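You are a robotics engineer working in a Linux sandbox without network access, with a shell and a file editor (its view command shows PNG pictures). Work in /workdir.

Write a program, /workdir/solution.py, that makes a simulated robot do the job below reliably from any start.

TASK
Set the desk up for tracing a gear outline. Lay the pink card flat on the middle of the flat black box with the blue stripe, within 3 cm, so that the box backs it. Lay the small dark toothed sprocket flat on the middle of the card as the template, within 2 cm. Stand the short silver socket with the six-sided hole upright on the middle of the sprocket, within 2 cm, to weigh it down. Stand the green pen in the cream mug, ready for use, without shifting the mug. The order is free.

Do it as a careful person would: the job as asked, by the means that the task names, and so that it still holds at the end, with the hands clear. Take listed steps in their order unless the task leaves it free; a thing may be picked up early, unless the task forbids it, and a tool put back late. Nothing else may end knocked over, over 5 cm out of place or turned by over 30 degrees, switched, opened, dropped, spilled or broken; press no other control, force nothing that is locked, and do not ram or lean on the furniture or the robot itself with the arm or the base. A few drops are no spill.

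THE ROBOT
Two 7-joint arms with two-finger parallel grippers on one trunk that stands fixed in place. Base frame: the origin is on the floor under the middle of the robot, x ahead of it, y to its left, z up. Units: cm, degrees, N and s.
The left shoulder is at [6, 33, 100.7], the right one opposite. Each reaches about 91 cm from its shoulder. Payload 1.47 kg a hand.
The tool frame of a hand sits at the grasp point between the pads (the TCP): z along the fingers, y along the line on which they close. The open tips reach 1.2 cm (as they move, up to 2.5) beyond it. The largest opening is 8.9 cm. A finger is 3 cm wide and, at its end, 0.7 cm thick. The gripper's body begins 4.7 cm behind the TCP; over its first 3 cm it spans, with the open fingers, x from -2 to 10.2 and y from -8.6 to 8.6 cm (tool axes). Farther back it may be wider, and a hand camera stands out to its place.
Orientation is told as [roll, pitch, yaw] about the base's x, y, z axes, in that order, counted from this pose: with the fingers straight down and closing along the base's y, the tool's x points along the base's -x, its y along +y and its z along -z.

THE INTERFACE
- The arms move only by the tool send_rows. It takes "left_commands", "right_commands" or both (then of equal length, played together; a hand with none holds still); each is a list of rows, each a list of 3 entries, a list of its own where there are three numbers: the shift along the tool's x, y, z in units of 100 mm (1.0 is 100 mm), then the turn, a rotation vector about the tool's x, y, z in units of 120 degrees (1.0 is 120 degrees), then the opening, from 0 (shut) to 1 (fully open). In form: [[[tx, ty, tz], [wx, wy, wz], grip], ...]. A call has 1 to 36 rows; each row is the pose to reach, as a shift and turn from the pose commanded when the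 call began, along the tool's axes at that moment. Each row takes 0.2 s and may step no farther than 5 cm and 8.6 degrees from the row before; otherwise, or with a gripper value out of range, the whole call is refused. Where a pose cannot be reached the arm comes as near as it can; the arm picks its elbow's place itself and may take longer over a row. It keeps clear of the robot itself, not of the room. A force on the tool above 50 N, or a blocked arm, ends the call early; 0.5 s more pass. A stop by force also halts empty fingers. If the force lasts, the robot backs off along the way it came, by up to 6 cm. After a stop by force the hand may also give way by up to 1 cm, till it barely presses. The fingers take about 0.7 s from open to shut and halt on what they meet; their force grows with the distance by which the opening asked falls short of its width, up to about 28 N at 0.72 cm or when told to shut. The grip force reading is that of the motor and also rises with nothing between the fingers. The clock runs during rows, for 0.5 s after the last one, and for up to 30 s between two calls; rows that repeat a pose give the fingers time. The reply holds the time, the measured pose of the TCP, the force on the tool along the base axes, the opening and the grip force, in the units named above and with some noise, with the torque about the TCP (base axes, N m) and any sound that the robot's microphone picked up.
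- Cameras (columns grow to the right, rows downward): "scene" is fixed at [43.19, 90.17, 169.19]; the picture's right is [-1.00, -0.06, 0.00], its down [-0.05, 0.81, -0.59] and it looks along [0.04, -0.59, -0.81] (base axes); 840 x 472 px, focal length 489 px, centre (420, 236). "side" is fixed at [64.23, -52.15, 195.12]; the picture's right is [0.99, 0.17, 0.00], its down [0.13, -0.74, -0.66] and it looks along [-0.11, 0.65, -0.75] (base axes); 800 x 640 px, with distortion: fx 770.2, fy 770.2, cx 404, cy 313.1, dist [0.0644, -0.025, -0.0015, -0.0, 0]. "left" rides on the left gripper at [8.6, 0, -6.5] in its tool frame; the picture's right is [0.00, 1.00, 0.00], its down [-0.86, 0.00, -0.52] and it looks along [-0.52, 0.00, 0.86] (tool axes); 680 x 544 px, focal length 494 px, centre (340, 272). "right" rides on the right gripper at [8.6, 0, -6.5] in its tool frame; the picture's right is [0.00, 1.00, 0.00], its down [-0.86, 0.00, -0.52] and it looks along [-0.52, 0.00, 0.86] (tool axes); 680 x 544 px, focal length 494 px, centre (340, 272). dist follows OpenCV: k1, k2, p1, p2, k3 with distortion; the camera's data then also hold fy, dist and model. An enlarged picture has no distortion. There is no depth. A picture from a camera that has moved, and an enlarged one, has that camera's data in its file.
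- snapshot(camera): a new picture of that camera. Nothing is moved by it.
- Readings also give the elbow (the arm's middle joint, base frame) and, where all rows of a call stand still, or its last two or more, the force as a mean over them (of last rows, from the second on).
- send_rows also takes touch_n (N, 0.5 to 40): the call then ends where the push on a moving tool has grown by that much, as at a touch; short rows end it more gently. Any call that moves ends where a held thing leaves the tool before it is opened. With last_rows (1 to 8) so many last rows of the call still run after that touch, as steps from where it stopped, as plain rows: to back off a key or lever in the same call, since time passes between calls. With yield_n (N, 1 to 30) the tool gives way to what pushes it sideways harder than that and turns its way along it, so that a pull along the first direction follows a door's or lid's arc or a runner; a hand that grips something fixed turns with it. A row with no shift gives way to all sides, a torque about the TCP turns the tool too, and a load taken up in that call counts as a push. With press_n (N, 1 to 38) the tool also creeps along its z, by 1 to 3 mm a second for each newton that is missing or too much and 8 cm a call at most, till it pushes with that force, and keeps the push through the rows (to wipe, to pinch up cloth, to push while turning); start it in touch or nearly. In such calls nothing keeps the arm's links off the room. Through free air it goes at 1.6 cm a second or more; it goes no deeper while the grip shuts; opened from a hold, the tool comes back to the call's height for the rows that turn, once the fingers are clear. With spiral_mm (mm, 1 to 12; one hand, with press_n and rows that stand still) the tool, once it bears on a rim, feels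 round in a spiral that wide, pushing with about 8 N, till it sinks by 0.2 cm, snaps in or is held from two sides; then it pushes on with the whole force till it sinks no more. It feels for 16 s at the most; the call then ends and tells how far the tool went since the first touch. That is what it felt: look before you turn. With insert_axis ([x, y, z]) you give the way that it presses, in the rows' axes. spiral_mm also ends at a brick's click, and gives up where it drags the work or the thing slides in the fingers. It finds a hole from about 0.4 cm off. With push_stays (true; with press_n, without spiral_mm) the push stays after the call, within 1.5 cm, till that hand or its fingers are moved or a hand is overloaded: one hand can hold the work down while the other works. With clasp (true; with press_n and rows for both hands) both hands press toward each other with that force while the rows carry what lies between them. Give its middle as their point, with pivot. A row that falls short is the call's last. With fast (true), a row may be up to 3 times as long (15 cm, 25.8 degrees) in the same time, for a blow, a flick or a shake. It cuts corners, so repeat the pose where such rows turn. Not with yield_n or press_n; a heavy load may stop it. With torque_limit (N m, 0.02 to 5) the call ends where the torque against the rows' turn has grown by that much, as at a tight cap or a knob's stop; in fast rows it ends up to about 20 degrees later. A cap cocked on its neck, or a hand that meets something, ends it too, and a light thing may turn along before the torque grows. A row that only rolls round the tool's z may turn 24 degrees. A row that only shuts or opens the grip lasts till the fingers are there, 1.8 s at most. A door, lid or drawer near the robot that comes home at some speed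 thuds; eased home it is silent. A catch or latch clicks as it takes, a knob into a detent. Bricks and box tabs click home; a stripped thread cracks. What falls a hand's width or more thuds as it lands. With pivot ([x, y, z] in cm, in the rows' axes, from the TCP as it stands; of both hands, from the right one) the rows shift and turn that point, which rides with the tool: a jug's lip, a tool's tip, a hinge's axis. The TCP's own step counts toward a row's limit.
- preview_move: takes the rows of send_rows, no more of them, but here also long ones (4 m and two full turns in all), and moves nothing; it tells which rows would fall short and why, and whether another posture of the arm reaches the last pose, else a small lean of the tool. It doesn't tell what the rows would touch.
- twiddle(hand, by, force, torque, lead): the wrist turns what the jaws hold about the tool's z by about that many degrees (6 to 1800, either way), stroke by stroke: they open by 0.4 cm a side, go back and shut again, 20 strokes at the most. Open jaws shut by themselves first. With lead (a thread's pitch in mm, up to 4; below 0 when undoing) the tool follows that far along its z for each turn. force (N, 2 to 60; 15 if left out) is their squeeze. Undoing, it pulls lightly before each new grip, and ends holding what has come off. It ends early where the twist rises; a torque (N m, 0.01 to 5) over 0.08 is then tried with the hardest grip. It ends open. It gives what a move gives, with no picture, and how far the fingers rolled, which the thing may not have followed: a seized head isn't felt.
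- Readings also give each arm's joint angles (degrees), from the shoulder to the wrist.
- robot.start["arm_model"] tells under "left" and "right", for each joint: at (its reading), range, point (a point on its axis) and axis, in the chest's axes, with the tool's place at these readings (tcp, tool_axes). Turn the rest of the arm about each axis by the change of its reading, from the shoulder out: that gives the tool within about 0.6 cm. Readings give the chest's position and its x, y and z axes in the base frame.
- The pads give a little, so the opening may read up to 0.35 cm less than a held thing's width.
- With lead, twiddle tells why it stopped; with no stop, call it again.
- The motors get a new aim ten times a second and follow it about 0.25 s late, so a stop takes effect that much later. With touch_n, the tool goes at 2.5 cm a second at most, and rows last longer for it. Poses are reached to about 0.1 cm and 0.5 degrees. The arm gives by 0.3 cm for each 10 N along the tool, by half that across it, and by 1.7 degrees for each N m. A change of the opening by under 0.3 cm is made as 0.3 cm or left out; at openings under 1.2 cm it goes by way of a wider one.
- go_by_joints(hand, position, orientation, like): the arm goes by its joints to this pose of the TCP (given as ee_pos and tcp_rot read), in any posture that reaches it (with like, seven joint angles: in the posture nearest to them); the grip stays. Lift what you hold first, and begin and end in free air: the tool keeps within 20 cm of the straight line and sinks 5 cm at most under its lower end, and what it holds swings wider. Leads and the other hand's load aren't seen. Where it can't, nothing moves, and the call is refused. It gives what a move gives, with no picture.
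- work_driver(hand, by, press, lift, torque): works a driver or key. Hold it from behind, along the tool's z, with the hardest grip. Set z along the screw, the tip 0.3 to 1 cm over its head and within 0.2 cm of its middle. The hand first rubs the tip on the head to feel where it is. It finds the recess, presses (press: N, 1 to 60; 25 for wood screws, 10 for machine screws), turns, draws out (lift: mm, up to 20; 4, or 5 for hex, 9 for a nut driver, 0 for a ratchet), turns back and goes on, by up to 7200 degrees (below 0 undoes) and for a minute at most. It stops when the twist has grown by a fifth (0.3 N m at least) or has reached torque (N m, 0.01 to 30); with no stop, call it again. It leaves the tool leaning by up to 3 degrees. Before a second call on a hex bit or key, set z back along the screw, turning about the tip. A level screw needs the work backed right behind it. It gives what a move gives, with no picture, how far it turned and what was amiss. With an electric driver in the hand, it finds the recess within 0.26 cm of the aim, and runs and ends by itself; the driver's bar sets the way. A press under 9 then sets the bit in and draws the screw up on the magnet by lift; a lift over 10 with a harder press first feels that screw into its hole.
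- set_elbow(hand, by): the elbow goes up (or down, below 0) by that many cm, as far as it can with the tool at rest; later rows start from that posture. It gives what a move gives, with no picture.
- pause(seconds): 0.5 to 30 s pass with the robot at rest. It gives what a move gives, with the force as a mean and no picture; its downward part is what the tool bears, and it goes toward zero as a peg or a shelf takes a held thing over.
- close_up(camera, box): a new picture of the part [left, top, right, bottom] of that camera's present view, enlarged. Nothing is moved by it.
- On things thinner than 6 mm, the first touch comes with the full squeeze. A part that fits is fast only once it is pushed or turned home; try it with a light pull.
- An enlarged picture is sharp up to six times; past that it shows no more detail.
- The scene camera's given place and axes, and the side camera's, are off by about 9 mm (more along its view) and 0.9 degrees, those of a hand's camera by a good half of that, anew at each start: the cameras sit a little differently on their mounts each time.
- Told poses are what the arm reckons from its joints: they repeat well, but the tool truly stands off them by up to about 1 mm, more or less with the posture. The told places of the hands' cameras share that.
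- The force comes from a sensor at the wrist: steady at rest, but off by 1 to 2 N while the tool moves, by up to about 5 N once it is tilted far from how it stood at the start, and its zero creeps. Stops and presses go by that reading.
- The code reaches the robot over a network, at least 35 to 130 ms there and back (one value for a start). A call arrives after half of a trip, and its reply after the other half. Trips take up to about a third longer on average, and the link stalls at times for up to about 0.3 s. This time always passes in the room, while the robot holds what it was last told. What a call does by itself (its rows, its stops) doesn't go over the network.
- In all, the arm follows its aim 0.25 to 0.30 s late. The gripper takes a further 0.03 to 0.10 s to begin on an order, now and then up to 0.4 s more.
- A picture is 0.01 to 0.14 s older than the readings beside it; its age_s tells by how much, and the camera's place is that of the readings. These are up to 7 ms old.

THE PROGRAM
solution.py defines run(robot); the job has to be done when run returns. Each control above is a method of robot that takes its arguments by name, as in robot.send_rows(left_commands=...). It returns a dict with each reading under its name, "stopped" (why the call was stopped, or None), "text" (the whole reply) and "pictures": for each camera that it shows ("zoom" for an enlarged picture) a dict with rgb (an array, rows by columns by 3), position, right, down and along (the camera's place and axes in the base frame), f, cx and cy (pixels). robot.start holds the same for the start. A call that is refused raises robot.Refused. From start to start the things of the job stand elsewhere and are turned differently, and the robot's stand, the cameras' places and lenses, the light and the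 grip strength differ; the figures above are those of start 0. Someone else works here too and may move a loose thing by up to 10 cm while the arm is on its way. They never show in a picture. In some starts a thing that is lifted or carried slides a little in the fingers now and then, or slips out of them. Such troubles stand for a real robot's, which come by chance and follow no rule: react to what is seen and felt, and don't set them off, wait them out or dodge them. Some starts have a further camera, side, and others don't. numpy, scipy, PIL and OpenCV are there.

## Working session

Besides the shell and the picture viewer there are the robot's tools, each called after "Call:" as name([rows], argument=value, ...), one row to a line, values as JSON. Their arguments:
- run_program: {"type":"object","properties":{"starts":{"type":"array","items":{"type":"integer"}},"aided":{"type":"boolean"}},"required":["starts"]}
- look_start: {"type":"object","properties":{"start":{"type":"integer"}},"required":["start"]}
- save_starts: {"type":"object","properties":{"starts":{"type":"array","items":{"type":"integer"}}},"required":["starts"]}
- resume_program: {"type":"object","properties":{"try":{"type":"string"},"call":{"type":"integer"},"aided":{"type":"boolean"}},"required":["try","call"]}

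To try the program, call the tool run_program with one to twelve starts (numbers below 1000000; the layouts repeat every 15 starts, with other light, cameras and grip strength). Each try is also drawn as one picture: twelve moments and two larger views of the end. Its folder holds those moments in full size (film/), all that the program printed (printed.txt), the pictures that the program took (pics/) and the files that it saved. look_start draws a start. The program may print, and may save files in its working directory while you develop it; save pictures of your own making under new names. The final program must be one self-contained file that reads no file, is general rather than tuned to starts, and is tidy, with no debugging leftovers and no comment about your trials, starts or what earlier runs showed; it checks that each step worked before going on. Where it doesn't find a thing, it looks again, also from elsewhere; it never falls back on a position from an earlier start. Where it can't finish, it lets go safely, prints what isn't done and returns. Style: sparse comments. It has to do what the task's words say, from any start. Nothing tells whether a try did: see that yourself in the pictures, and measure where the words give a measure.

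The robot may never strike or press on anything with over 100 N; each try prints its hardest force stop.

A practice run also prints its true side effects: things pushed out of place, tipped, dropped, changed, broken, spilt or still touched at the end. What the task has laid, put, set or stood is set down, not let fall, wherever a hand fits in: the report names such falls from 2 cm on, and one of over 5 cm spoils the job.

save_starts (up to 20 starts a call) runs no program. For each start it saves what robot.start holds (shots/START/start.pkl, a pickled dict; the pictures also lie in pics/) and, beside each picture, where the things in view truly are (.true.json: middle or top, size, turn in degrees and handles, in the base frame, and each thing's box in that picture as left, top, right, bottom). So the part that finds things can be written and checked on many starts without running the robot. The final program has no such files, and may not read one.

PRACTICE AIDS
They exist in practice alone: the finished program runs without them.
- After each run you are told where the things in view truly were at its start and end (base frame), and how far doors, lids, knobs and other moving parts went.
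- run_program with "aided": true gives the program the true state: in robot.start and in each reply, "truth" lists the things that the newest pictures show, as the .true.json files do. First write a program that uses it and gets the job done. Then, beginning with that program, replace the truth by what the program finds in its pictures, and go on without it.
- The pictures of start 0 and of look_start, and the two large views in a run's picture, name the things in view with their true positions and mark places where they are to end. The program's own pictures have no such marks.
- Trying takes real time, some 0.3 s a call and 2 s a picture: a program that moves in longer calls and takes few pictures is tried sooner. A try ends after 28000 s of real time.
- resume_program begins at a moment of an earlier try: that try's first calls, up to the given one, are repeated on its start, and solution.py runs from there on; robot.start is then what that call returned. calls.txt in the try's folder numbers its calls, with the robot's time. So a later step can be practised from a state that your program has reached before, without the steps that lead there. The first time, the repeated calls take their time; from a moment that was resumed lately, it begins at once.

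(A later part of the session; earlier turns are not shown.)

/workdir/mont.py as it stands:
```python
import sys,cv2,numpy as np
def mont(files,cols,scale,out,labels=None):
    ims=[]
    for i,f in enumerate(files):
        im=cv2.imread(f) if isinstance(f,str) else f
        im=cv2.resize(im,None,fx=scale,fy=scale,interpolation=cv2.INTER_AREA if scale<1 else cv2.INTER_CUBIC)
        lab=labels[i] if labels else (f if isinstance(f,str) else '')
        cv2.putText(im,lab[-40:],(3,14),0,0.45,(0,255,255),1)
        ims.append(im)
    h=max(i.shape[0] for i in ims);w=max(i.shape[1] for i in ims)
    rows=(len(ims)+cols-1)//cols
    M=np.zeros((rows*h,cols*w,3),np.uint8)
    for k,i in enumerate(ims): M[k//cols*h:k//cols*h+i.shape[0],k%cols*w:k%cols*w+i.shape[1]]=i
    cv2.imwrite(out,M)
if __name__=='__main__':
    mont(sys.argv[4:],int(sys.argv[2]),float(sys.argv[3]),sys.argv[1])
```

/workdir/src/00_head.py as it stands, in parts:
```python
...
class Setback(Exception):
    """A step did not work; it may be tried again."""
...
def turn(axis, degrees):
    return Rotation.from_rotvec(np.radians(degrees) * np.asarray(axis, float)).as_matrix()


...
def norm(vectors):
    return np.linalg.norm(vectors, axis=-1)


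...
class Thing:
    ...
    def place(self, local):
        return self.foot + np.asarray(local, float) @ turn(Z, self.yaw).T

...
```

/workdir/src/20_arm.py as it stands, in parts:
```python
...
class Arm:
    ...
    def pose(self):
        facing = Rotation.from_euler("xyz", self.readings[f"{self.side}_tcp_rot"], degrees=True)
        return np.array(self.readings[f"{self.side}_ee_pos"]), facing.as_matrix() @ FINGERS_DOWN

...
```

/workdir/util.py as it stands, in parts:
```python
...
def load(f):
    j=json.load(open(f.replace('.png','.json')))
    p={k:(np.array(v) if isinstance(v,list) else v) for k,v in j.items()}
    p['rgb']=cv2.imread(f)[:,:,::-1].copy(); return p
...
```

View /workdir/v/a.png

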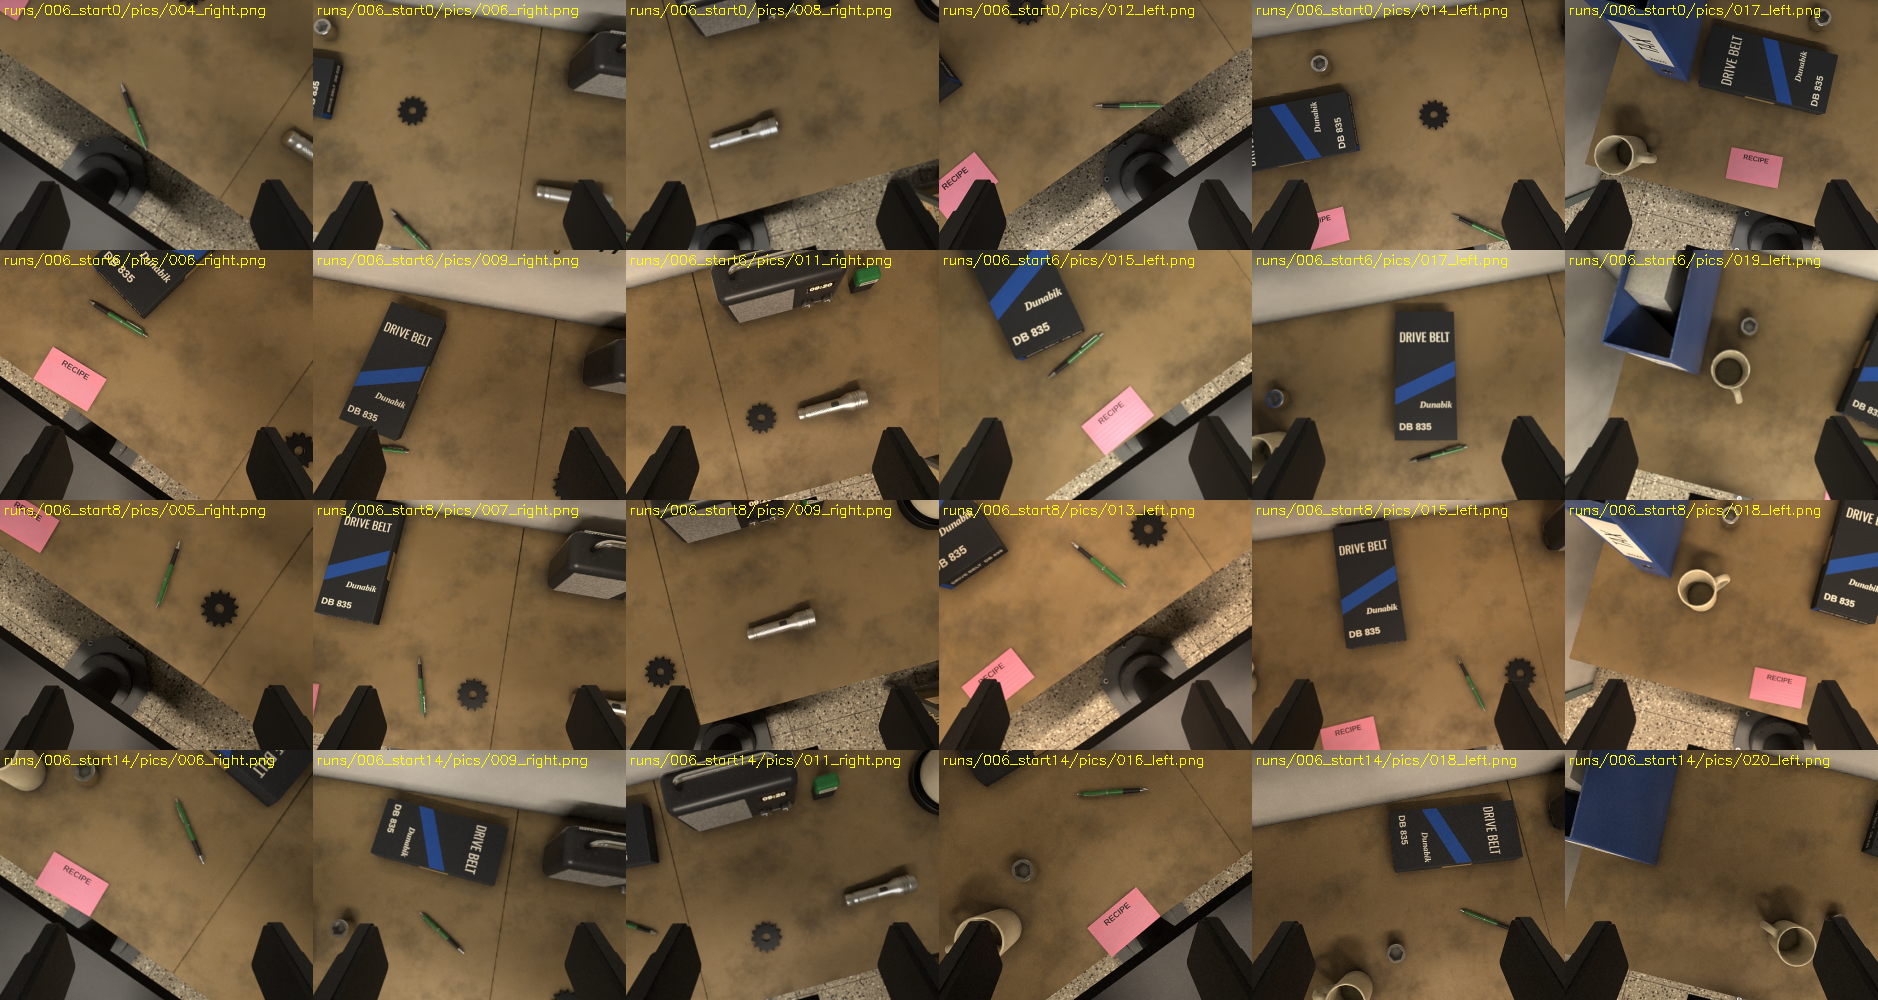

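```bash
cd /workdir; cat > src/30_camera.py <<'E'
# ---------------------------------------------------------------- cameras

class Picture:
    """A picture with its camera's pose. `mount` corrects that pose: shift and turn in the camera's axes."""

    def __init__(self, data, camera, opening=None):
        self.camera, self.opening = camera, opening
        self.rgb = np.ascontiguousarray(data["rgb"], np.uint8)
        self.told_eye = np.array(data["position"], float)
        self.told_axes = Rotation.from_matrix(np.array([data["right"], data["down"], data["along"]]).T).as_matrix()
        self.lens = np.array([[data["f"], 0, data["cx"]], [0, data.get("fy") or data["f"], data["cy"]], [0, 0, 1]])
        self.lens[:2, 2] -= 0.5
        if data.get("dist") is not None:
            self.rgb = cv2.undistort(self.rgb, self.lens, np.array(data["dist"], float))
        self.set_mount(np.zeros(6))

    def set_mount(self, mount):
        self.eye = self.told_eye + self.told_axes @ mount[:3]
        self.axes = self.told_axes @ turn(mount[3:], 1.0)

    def pixels(self, points):
        seen = (points - self.eye) @ self.axes
        depth = seen[..., 2:]
        return np.where(depth > 1, seen[..., :2] / np.maximum(depth, 1) * self.lens.diagonal()[:2] + self.lens[:2, 2], -1e4)

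    def rays(self, pixels):
        flat = (pixels - self.lens[:2, 2]) / self.lens.diagonal()[:2]
        rays = np.concatenate([flat, np.ones_like(flat[..., :1])], -1) @ self.axes.T
        return rays / norm(rays)[..., None]

    def on_level(self, pixels, z):
        rays = self.rays(np.asarray(pixels, float))
        return self.eye + rays * (z - self.eye[2]) / np.minimum(rays[..., 2:], -0.02)

    def sample(self, image, points, nearest=False):
        """Values of an image of this picture's size where the points appear; zero outside it."""
        at = self.pixels(points).astype(np.float32).reshape(-1, 2)
        padded = np.pad(at, ((0, -len(at) % 256), (0, 0))).reshape(-1, 256, 2)
        values = cv2.remap(image, padded, None, cv2.INTER_NEAREST if nearest else cv2.INTER_LINEAR)
        return values.reshape(-1, *image.shape[2:])[:len(at)].reshape(*points.shape[:-1], *image.shape[2:])


def closest_points(eyes, rays):
    """For pairs of rays (2, n, 3): the midpoints where they pass each other and their miss in radians."""
    base, normal = eyes[1] - eyes[0], np.cross(*rays)
    reach = [(np.cross(base, ray) * normal).sum(1) / ((normal ** 2).sum(1) + 1e-9) for ray in rays[::-1]]
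    middle = (eyes[0] + rays[0] * reach[0][:, None] + eyes[1] + rays[1] * reach[1][:, None]) / 2
    return middle, (base * normal).sum(1) / (norm(normal) + 1e-9) / np.maximum(np.hypot(*reach), 10.0)


def calibrate(pictures):
    """How each hand camera truly sits on its mount, and the desk's height, from features seen twice."""
    sift, features = cv2.SIFT_create(nfeatures=1500, contrastThreshold=0.012), []
    for picture in pictures:
        grey = cv2.GaussianBlur(cv2.cvtColor(picture.rgb, cv2.COLOR_RGB2GRAY), (0, 0), 0.8)
        grey = cv2.createCLAHE(2.0, (4, 4)).apply(grey)
        keys, codes = sift.detectAndCompute(grey, picture.unblocked)
        features.append((np.array([key.pt for key in keys]) - 0.25, codes))
    owners, pixels = [], []
    for i, j in itertools.combinations(range(len(pictures)), 2):
        if min(len(features[i][0]), len(features[j][0])) > 2 and norm(pictures[i].eye - pictures[j].eye) > 6:
            for best, second in cv2.BFMatcher().knnMatch(features[i][1], features[j][1], k=2):
                if best.distance < 0.72 * second.distance:
                    owners.append((i, j))
                    pixels.append((features[i][0][best.queryIdx], features[j][0][best.trainIdx]))
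    if len(owners) < 40:
        raise Setback("too little was seen twice to find the desk")
    owners, pixels = np.array(owners).T, np.array(pixels).transpose(1, 0, 2)

    def meet(values):
        eyes, rays = np.empty((2, *owners.shape, 3))
        for i, picture in enumerate(pictures):
            picture.set_mount(values[:6] if picture.camera == "left" else values[6:])
            eyes[owners == i], rays[owners == i] = picture.eye, picture.rays(pixels[owners == i])
        return closest_points(eyes, rays)

    values, spread = np.zeros(12), np.tile([0.4, 0.4, 0.6, 0.5, 0.5, 0.5], 2)
    for gate, noise in ((0.04, 0.006), (0.012, 0.002), (0.005, 0.0012)):
        kept = np.abs(meet(values)[1]) < gate
        values = optimize.least_squares(
            lambda v: np.concatenate([np.arcsinh(meet(v)[1][kept] / noise * 2) / 2, 2 * v / spread]), values).x
    points, miss = meet(values)
    points = points[(np.abs(miss) < 0.004) & (points[:, 0] > 25) & (points[:, 2] > 60)]
    heights = np.sort(points[:, 2])
    crowd = np.searchsorted(heights, heights + 0.5) - np.searchsorted(heights, heights - 0.5)
    if crowd.max(initial=0) < 10:
        raise Setback("the desk's top was not found")
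    lowest = heights[crowd > 0.3 * crowd.max()][0]
    level = np.median(heights[np.abs(heights - lowest - 0.5) < 1.2])
    return {"left": values[:6], "right": values[6:]}, float(level)


E
cat > data.py <<'E'
import glob,json,re,numpy as np,util,types
def module(*parts):
    m=types.ModuleType('S'); import sys; sys.modules['S']=m
    exec(compile(''.join(open(f).read() for f in parts),'S','exec'),m.__dict__); return m
NAMES={'index card':'card','drive belt box':'box','thirteen-tooth sprocket':'sprocket','socket':'socket','pen':'pen','mug':'mug'}
def truth(s):
    T={}
    for f in glob.glob(f'/workdir/shots/{s%15}/pics/*.true.json'):
        for t in json.load(open(f))['things']:
            if t['name'] in NAMES:
                c=np.array(t['centre']); c[2]=82; y=t['yaw']; n=NAMES[t['name']]
                if n=='mug': c-=1.9*np.array([np.cos(np.radians(y)),np.sin(np.radians(y)),0])
                if n=='box': y+=90
                T[n]=(c,y)
    return T
def hand_pics(d): return [(f,f.split('_')[-1][:-4]) for f in sorted(glob.glob(d+'/pics/*.png')) if re.search('_(left|right).png',f)]
E
cat > t2.py <<'E'
import data,util,glob,numpy as np,cv2,time
np.set_printoptions(precision=2,suppress=True,linewidth=200)
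S=data.module('src/00_head.py','src/10_model.py','src/30_camera.py')
for d in sorted(glob.glob('runs/006_*')):
    s=int(d.split('start')[1]); T=data.truth(s)
    P=[S.Picture(util.load(f),c,8.87) for f,c in data.hand_pics(d)]
    for p in P:
        m=np.ones(p.rgb.shape[:2],np.uint8); m[350:,:190]=0; m[350:,490:]=0; p.unblocked=m
    def errs():
        o=[]
        for p in P:
            r=p.rgb.astype(float)+4; m=((r[...,0]>1.25*r[...,1])&(r[...,2]>.8*r[...,1])&(r[...,0]>100)).astype(np.uint8)
            m=cv2.morphologyEx(m,cv2.MORPH_OPEN,np.ones((3,3)))
            cs=cv2.findContours(m,0,1)[0]
            if not cs: continue
            c=max(cs,key=cv2.contourArea)[:,0]
            (x,y),wh,a=cv2.minAreaRect(p.on_level(c,82.2)[:,:2].astype(np.float32))
            if min(wh)>7 and max(wh)>12 and wh[0]*wh[1]<110: o.append(np.array([x,y])-T['card'][0][:2])
        return np.array(o).ravel()
    e0=errs(); t=time.time()
    m,l=S.calibrate(P)
    print(s,'level %.2f'%l,m['left'],m['right'],'%.1fs'%(time.time()-t)); print('   ',e0,'\n   ',errs())
E
python3 t2.py
```

```text
0 level 82.03 [-0.07 -0.27  0.56 -0.39  0.14 -0.17] [-0.18 -0.03  0.13  0.04  0.2   0.27] 1.4s
    [-0.25 -0.    0.13  0.3   0.02  0.09] 
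    [-0.04  0.06 -0.07 -0.02  0.03  0.07]
1 level 81.97 [ 0.25  0.12 -0.02 -0.28  0.24 -0.15] [-0.44  0.37  1.11  0.2   0.07  0.55] 1.3s
    [-0.76  0.58  0.13 -0.09  0.52  0.25] 
    [ 0.05  0.07  0.02  0.04 -0.01  0.06]
13 level 81.97 [-0.24 -0.11  0.06 -0.07 -0.05  0.17] [ 0.23 -0.35  0.06  0.22  0.26 -0.12] 1.3s
    [ 0.19  0.45  0.68 -0.46 -0.13 -0.12  0.07 -0.26  0.27 -0.12] 
    [ 0.07  0.19 -0.12 -0.09  0.11 -0.    0.19  0.02  0.15  0.17]
14 level 81.98 [ 0.19  0.43  0.4  -0.12  0.26  0.94] [-0.15  0.06  0.29 -0.07 -0.32  0.24] 1.2s
    [ 0.18 -0.31  0.49 -0.13] 
    [-0.05 -0.05 -0.07  0.02]
5 level 82.18 [ 0.02 -0.28  0.58 -0.57  0.01  0.73] [ 0.28  0.01  0.27  0.32  0.13 -0.16] 1.5s
    [-0.33 -0.03  0.33 -0.27  0.12  0.26  0.   -0.13  0.47 -0.21] 
    [-0.07 -0.03 -0.08 -0.12 -0.05 -0.07 -0.03 -0.07 -0.11 -0.09]
6 level 82.99 [-0.04  0.11 -0.56 -0.71 -0.01  0.43] [-0.17  0.08 -0.73  0.35 -0.19 -0.5 ] 1.3s
    [ 0.59  0.48 -0.12 -0.33  0.23 -0.56] 
    [ 0.02  0.14 -0.44  0.21 -0.44 -0.01]
8 level 82.71 [-0.02 -0.18 -0.57  0.13  0.11 -0.16] [-0.5   0.07 -0.19  0.27  0.1   0.42] 1.4s
    [ 0.52 -0.26 -0.22 -0.64 -0.23  0.01 -0.25  0.01 -0.45 -0.09] 
    [ 0.14 -0.18 -0.08 -0.06 -0.08  0.04 -0.24 -0.03 -0.2  -0.31]
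9 level 85.64 [-0.42  0.49  0.11  0.38  0.15  0.2 ] [-0.4  -0.71  0.76 -0.36  0.39 -0.15] 1.3s
    [-0.28  0.14  0.34 -0.23] 
    [-0.05 -0.1   0.17  0.14]
```

```bash
cd /workdir; cat > t3.py <<'E'
import data,util,glob,numpy as np,cv2
from mont import mont
np.set_printoptions(precision=2,suppress=True,linewidth=200)
def chans(rgb):
    g=np.log(cv2.GaussianBlur(rgb.astype(np.float32),(0,0),1.0)+3)
    return np.stack([g[...,1],g[...,0]-g[...,1],g[...,2]-g[...,1]],-1)
def mode(c):
    c=c[::4,::4].reshape(-1,3); c=c[(c[:,1]-c[:,2]>0.4)]; return np.median(c,0)
for d in sorted(glob.glob('runs/006_*'))[:5]:
    print(d,*[c[0]+str(mode(chans(util.load(f)['rgb']))) for f,c in sorted(data.hand_pics(d),key=lambda a:a[1])])
ims=[]
for f in ['runs/006_start14/pics/020_left.png','runs/006_start6/pics/019_left.png','runs/006_start8/pics/018_left.png']:
    p=util.load(f); c=chans(p['rgb']); c-=mode(c)
    ims+=[p['rgb'][:,:,::-1].copy()]+[cv2.applyColorMap(np.clip(128+c[...,k]*s,0,255).astype(np.uint8),cv2.COLORMAP_JET) for k,s in enumerate((100,400,250))]
mont(ims,4,0.68,'v/a.png')
E
python3 t3.py
```

```text
runs/006_start0 l[ 4.48  0.21 -0.39] l[ 4.56  0.21 -0.39] l[ 4.62  0.21 -0.38] l[ 4.43  0.2  -0.38] r[ 4.39  0.2  -0.41] r[ 4.57  0.2  -0.4 ] r[ 4.63  0.19 -0.39] r[ 4.51  0.2  -0.39]
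runs/006_start1 l[ 4.74  0.23 -0.43] l[ 4.63  0.22 -0.42] l[ 4.66  0.22 -0.41] l[ 4.54  0.21 -0.42] r[ 4.56  0.2  -0.43] r[ 4.75  0.19 -0.4 ] r[ 4.72  0.19 -0.41] r[ 4.53  0.2  -0.41]
runs/006_start13 l[ 4.52  0.2  -0.42] l[ 4.69  0.19 -0.41] l[ 4.45  0.2  -0.41] l[ 4.46  0.19 -0.42] r[ 4.72  0.21 -0.43] r[ 4.73  0.2  -0.42] r[ 4.71  0.2  -0.41] r[ 4.78  0.2  -0.42]
runs/006_start14 l[ 4.49  0.25 -0.47] l[ 4.41  0.25 -0.45] l[ 4.34  0.25 -0.44] l[ 4.39  0.24 -0.45] r[ 4.58  0.22 -0.42] r[ 4.59  0.21 -0.4 ] r[ 4.49  0.21 -0.4 ] r[ 4.37  0.22 -0.41]
runs/006_start5 l[ 4.66  0.18 -0.43] l[ 4.83  0.18 -0.41] l[ 4.67  0.18 -0.42] l[ 4.61  0.18 -0.42] r[ 4.58  0.21 -0.44] r[ 4.62  0.2  -0.43] r[ 4.68  0.2  -0.43] r[ 4.72  0.2  -0.43]
```

View /workdir/v/a.png

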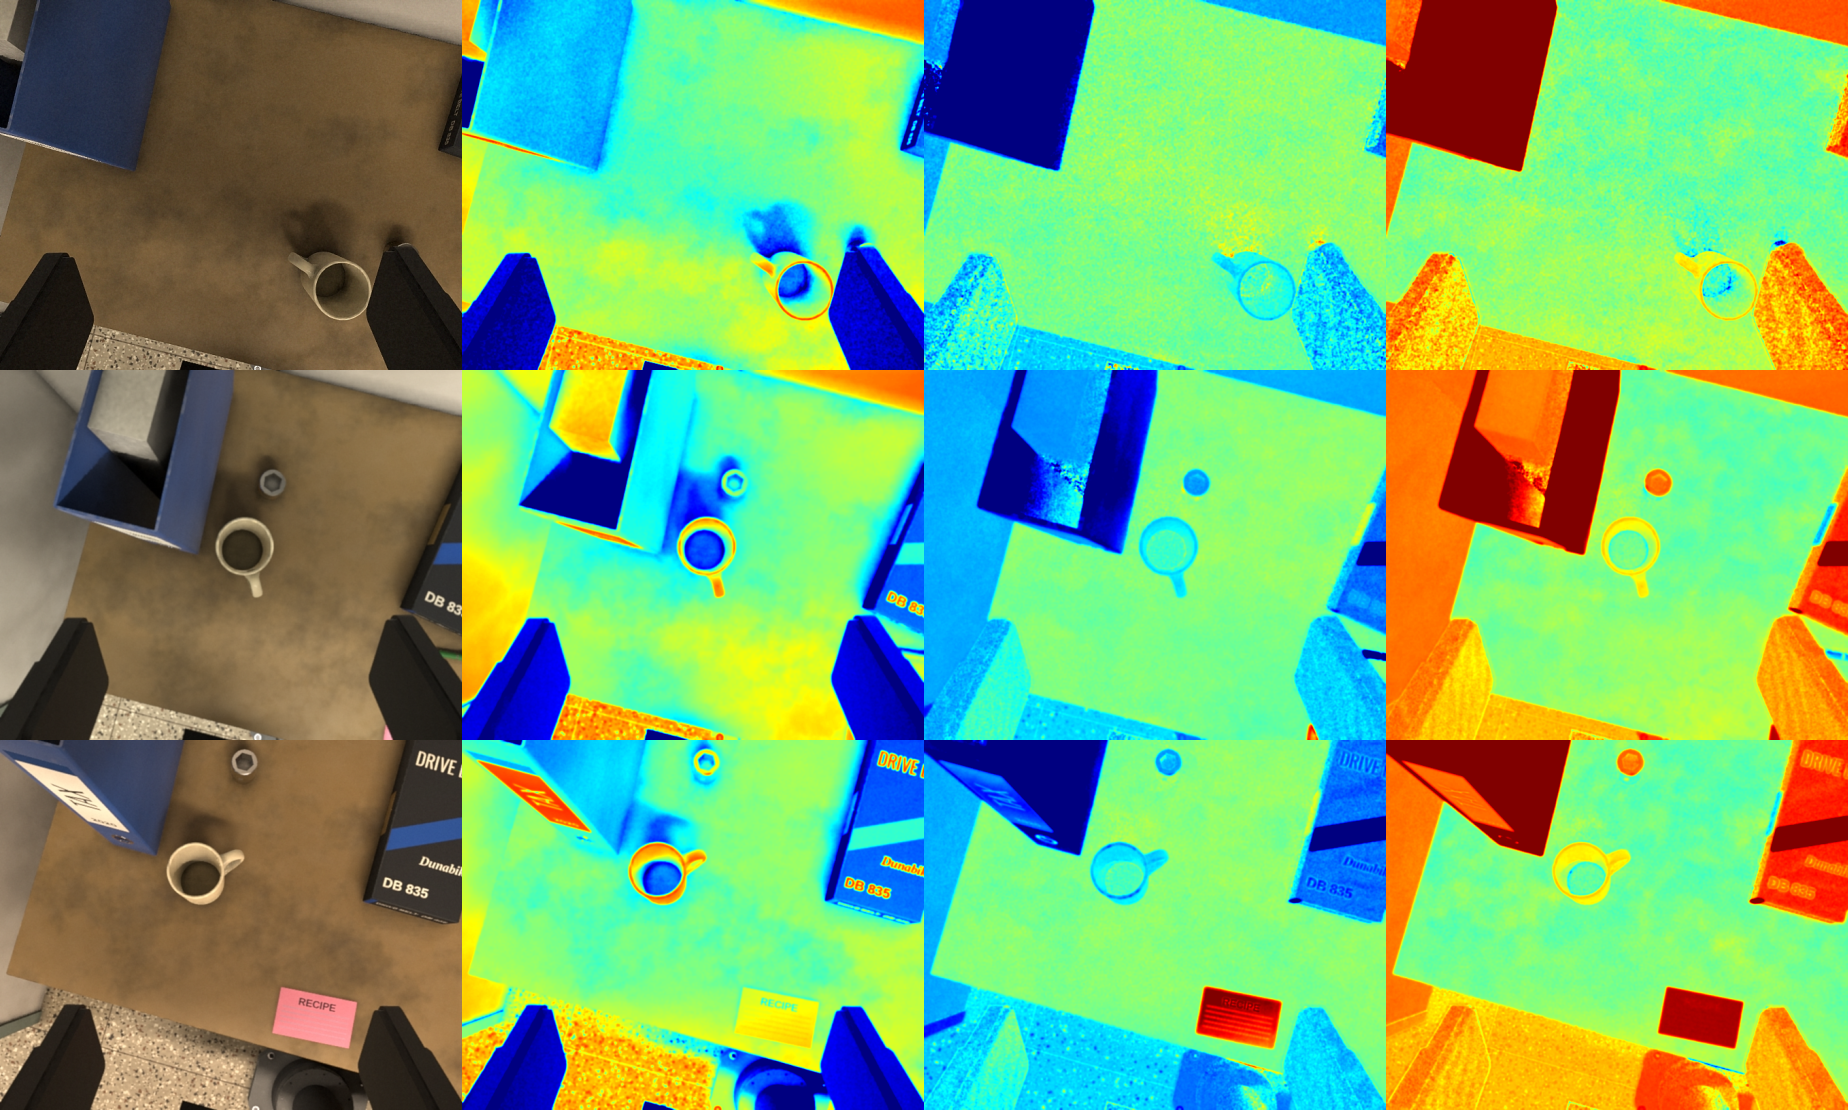

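```bash
cd /workdir; cat > t4.py <<'E'
import data,util,glob,numpy as np,cv2
from mont import mont
S=data.module('src/00_head.py','src/10_model.py','src/30_camera.py')
acc={}
for d in sorted(glob.glob('runs/006_*')):
    s=int(d.split('start')[1]); T=data.truth(s)
    P=[S.Picture(util.load(f),c,8.87) for f,c in data.hand_pics(d)]
    for p in P:
        m=np.ones(p.rgb.shape[:2],np.uint8); m[350:,:190]=0; m[350:,490:]=0; p.unblocked=m
    S.calibrate(P)
    for n,z,(a,b),k in (('box',4,(17,9),18),('pen',.5,(8.5,4),36),('sprocket',.6,(4.5,4.5),36),('socket',3.6,(4,4),40),('mug',9.5,(9,6),25)):
        t=S.Thing(n,*T[n]); u,v=np.meshgrid(np.arange(-a,a,1/k),-np.arange(-b,b,1/k))
        pts=t.place(np.stack([u,v,0*u+z],-1))
        for p in P:
            if p.sample(p.unblocked.astype(np.float32),pts).min()>.9:
                acc.setdefault(n,[]).append(p.sample(p.rgb,pts)[:,:,::-1].astype(float))
    
ims=[]
for n,a,b,k in (('box',17,9,18),('pen',8.5,4,36),('mug',9,6,25),('sprocket',4.5,4.5,36),('socket',4,4,40)):
    im=np.clip(np.mean(acc[n],0)*1.5,0,255).astype(np.uint8); print(n,len(acc[n]))
    g=2 if n=='box' else 1
    for x in range(-int(a)//g*g,int(a)+1,g):
        X=int((x+a)*k)
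        if 0<=X<im.shape[1]: im[::4,X]=(0,255,0); cv2.putText(im,str(x),(X+1,im.shape[0]-3),0,.35,(0,255,255),1)
    for y in range(-int(b)//g*g,int(b)+1,g):
        Y=int((b-y)*k)
        if 0<=Y<im.shape[0]: im[Y,::4]=(0,255,0); cv2.putText(im,str(y),(1,Y-1),0,.35,(0,255,255),1)
    ims.append(im)
mont(ims,3,1,'v/a.png')
E
python3 t4.py
```

```text
box 8
pen 26
mug 6
sprocket 18
socket 15
```

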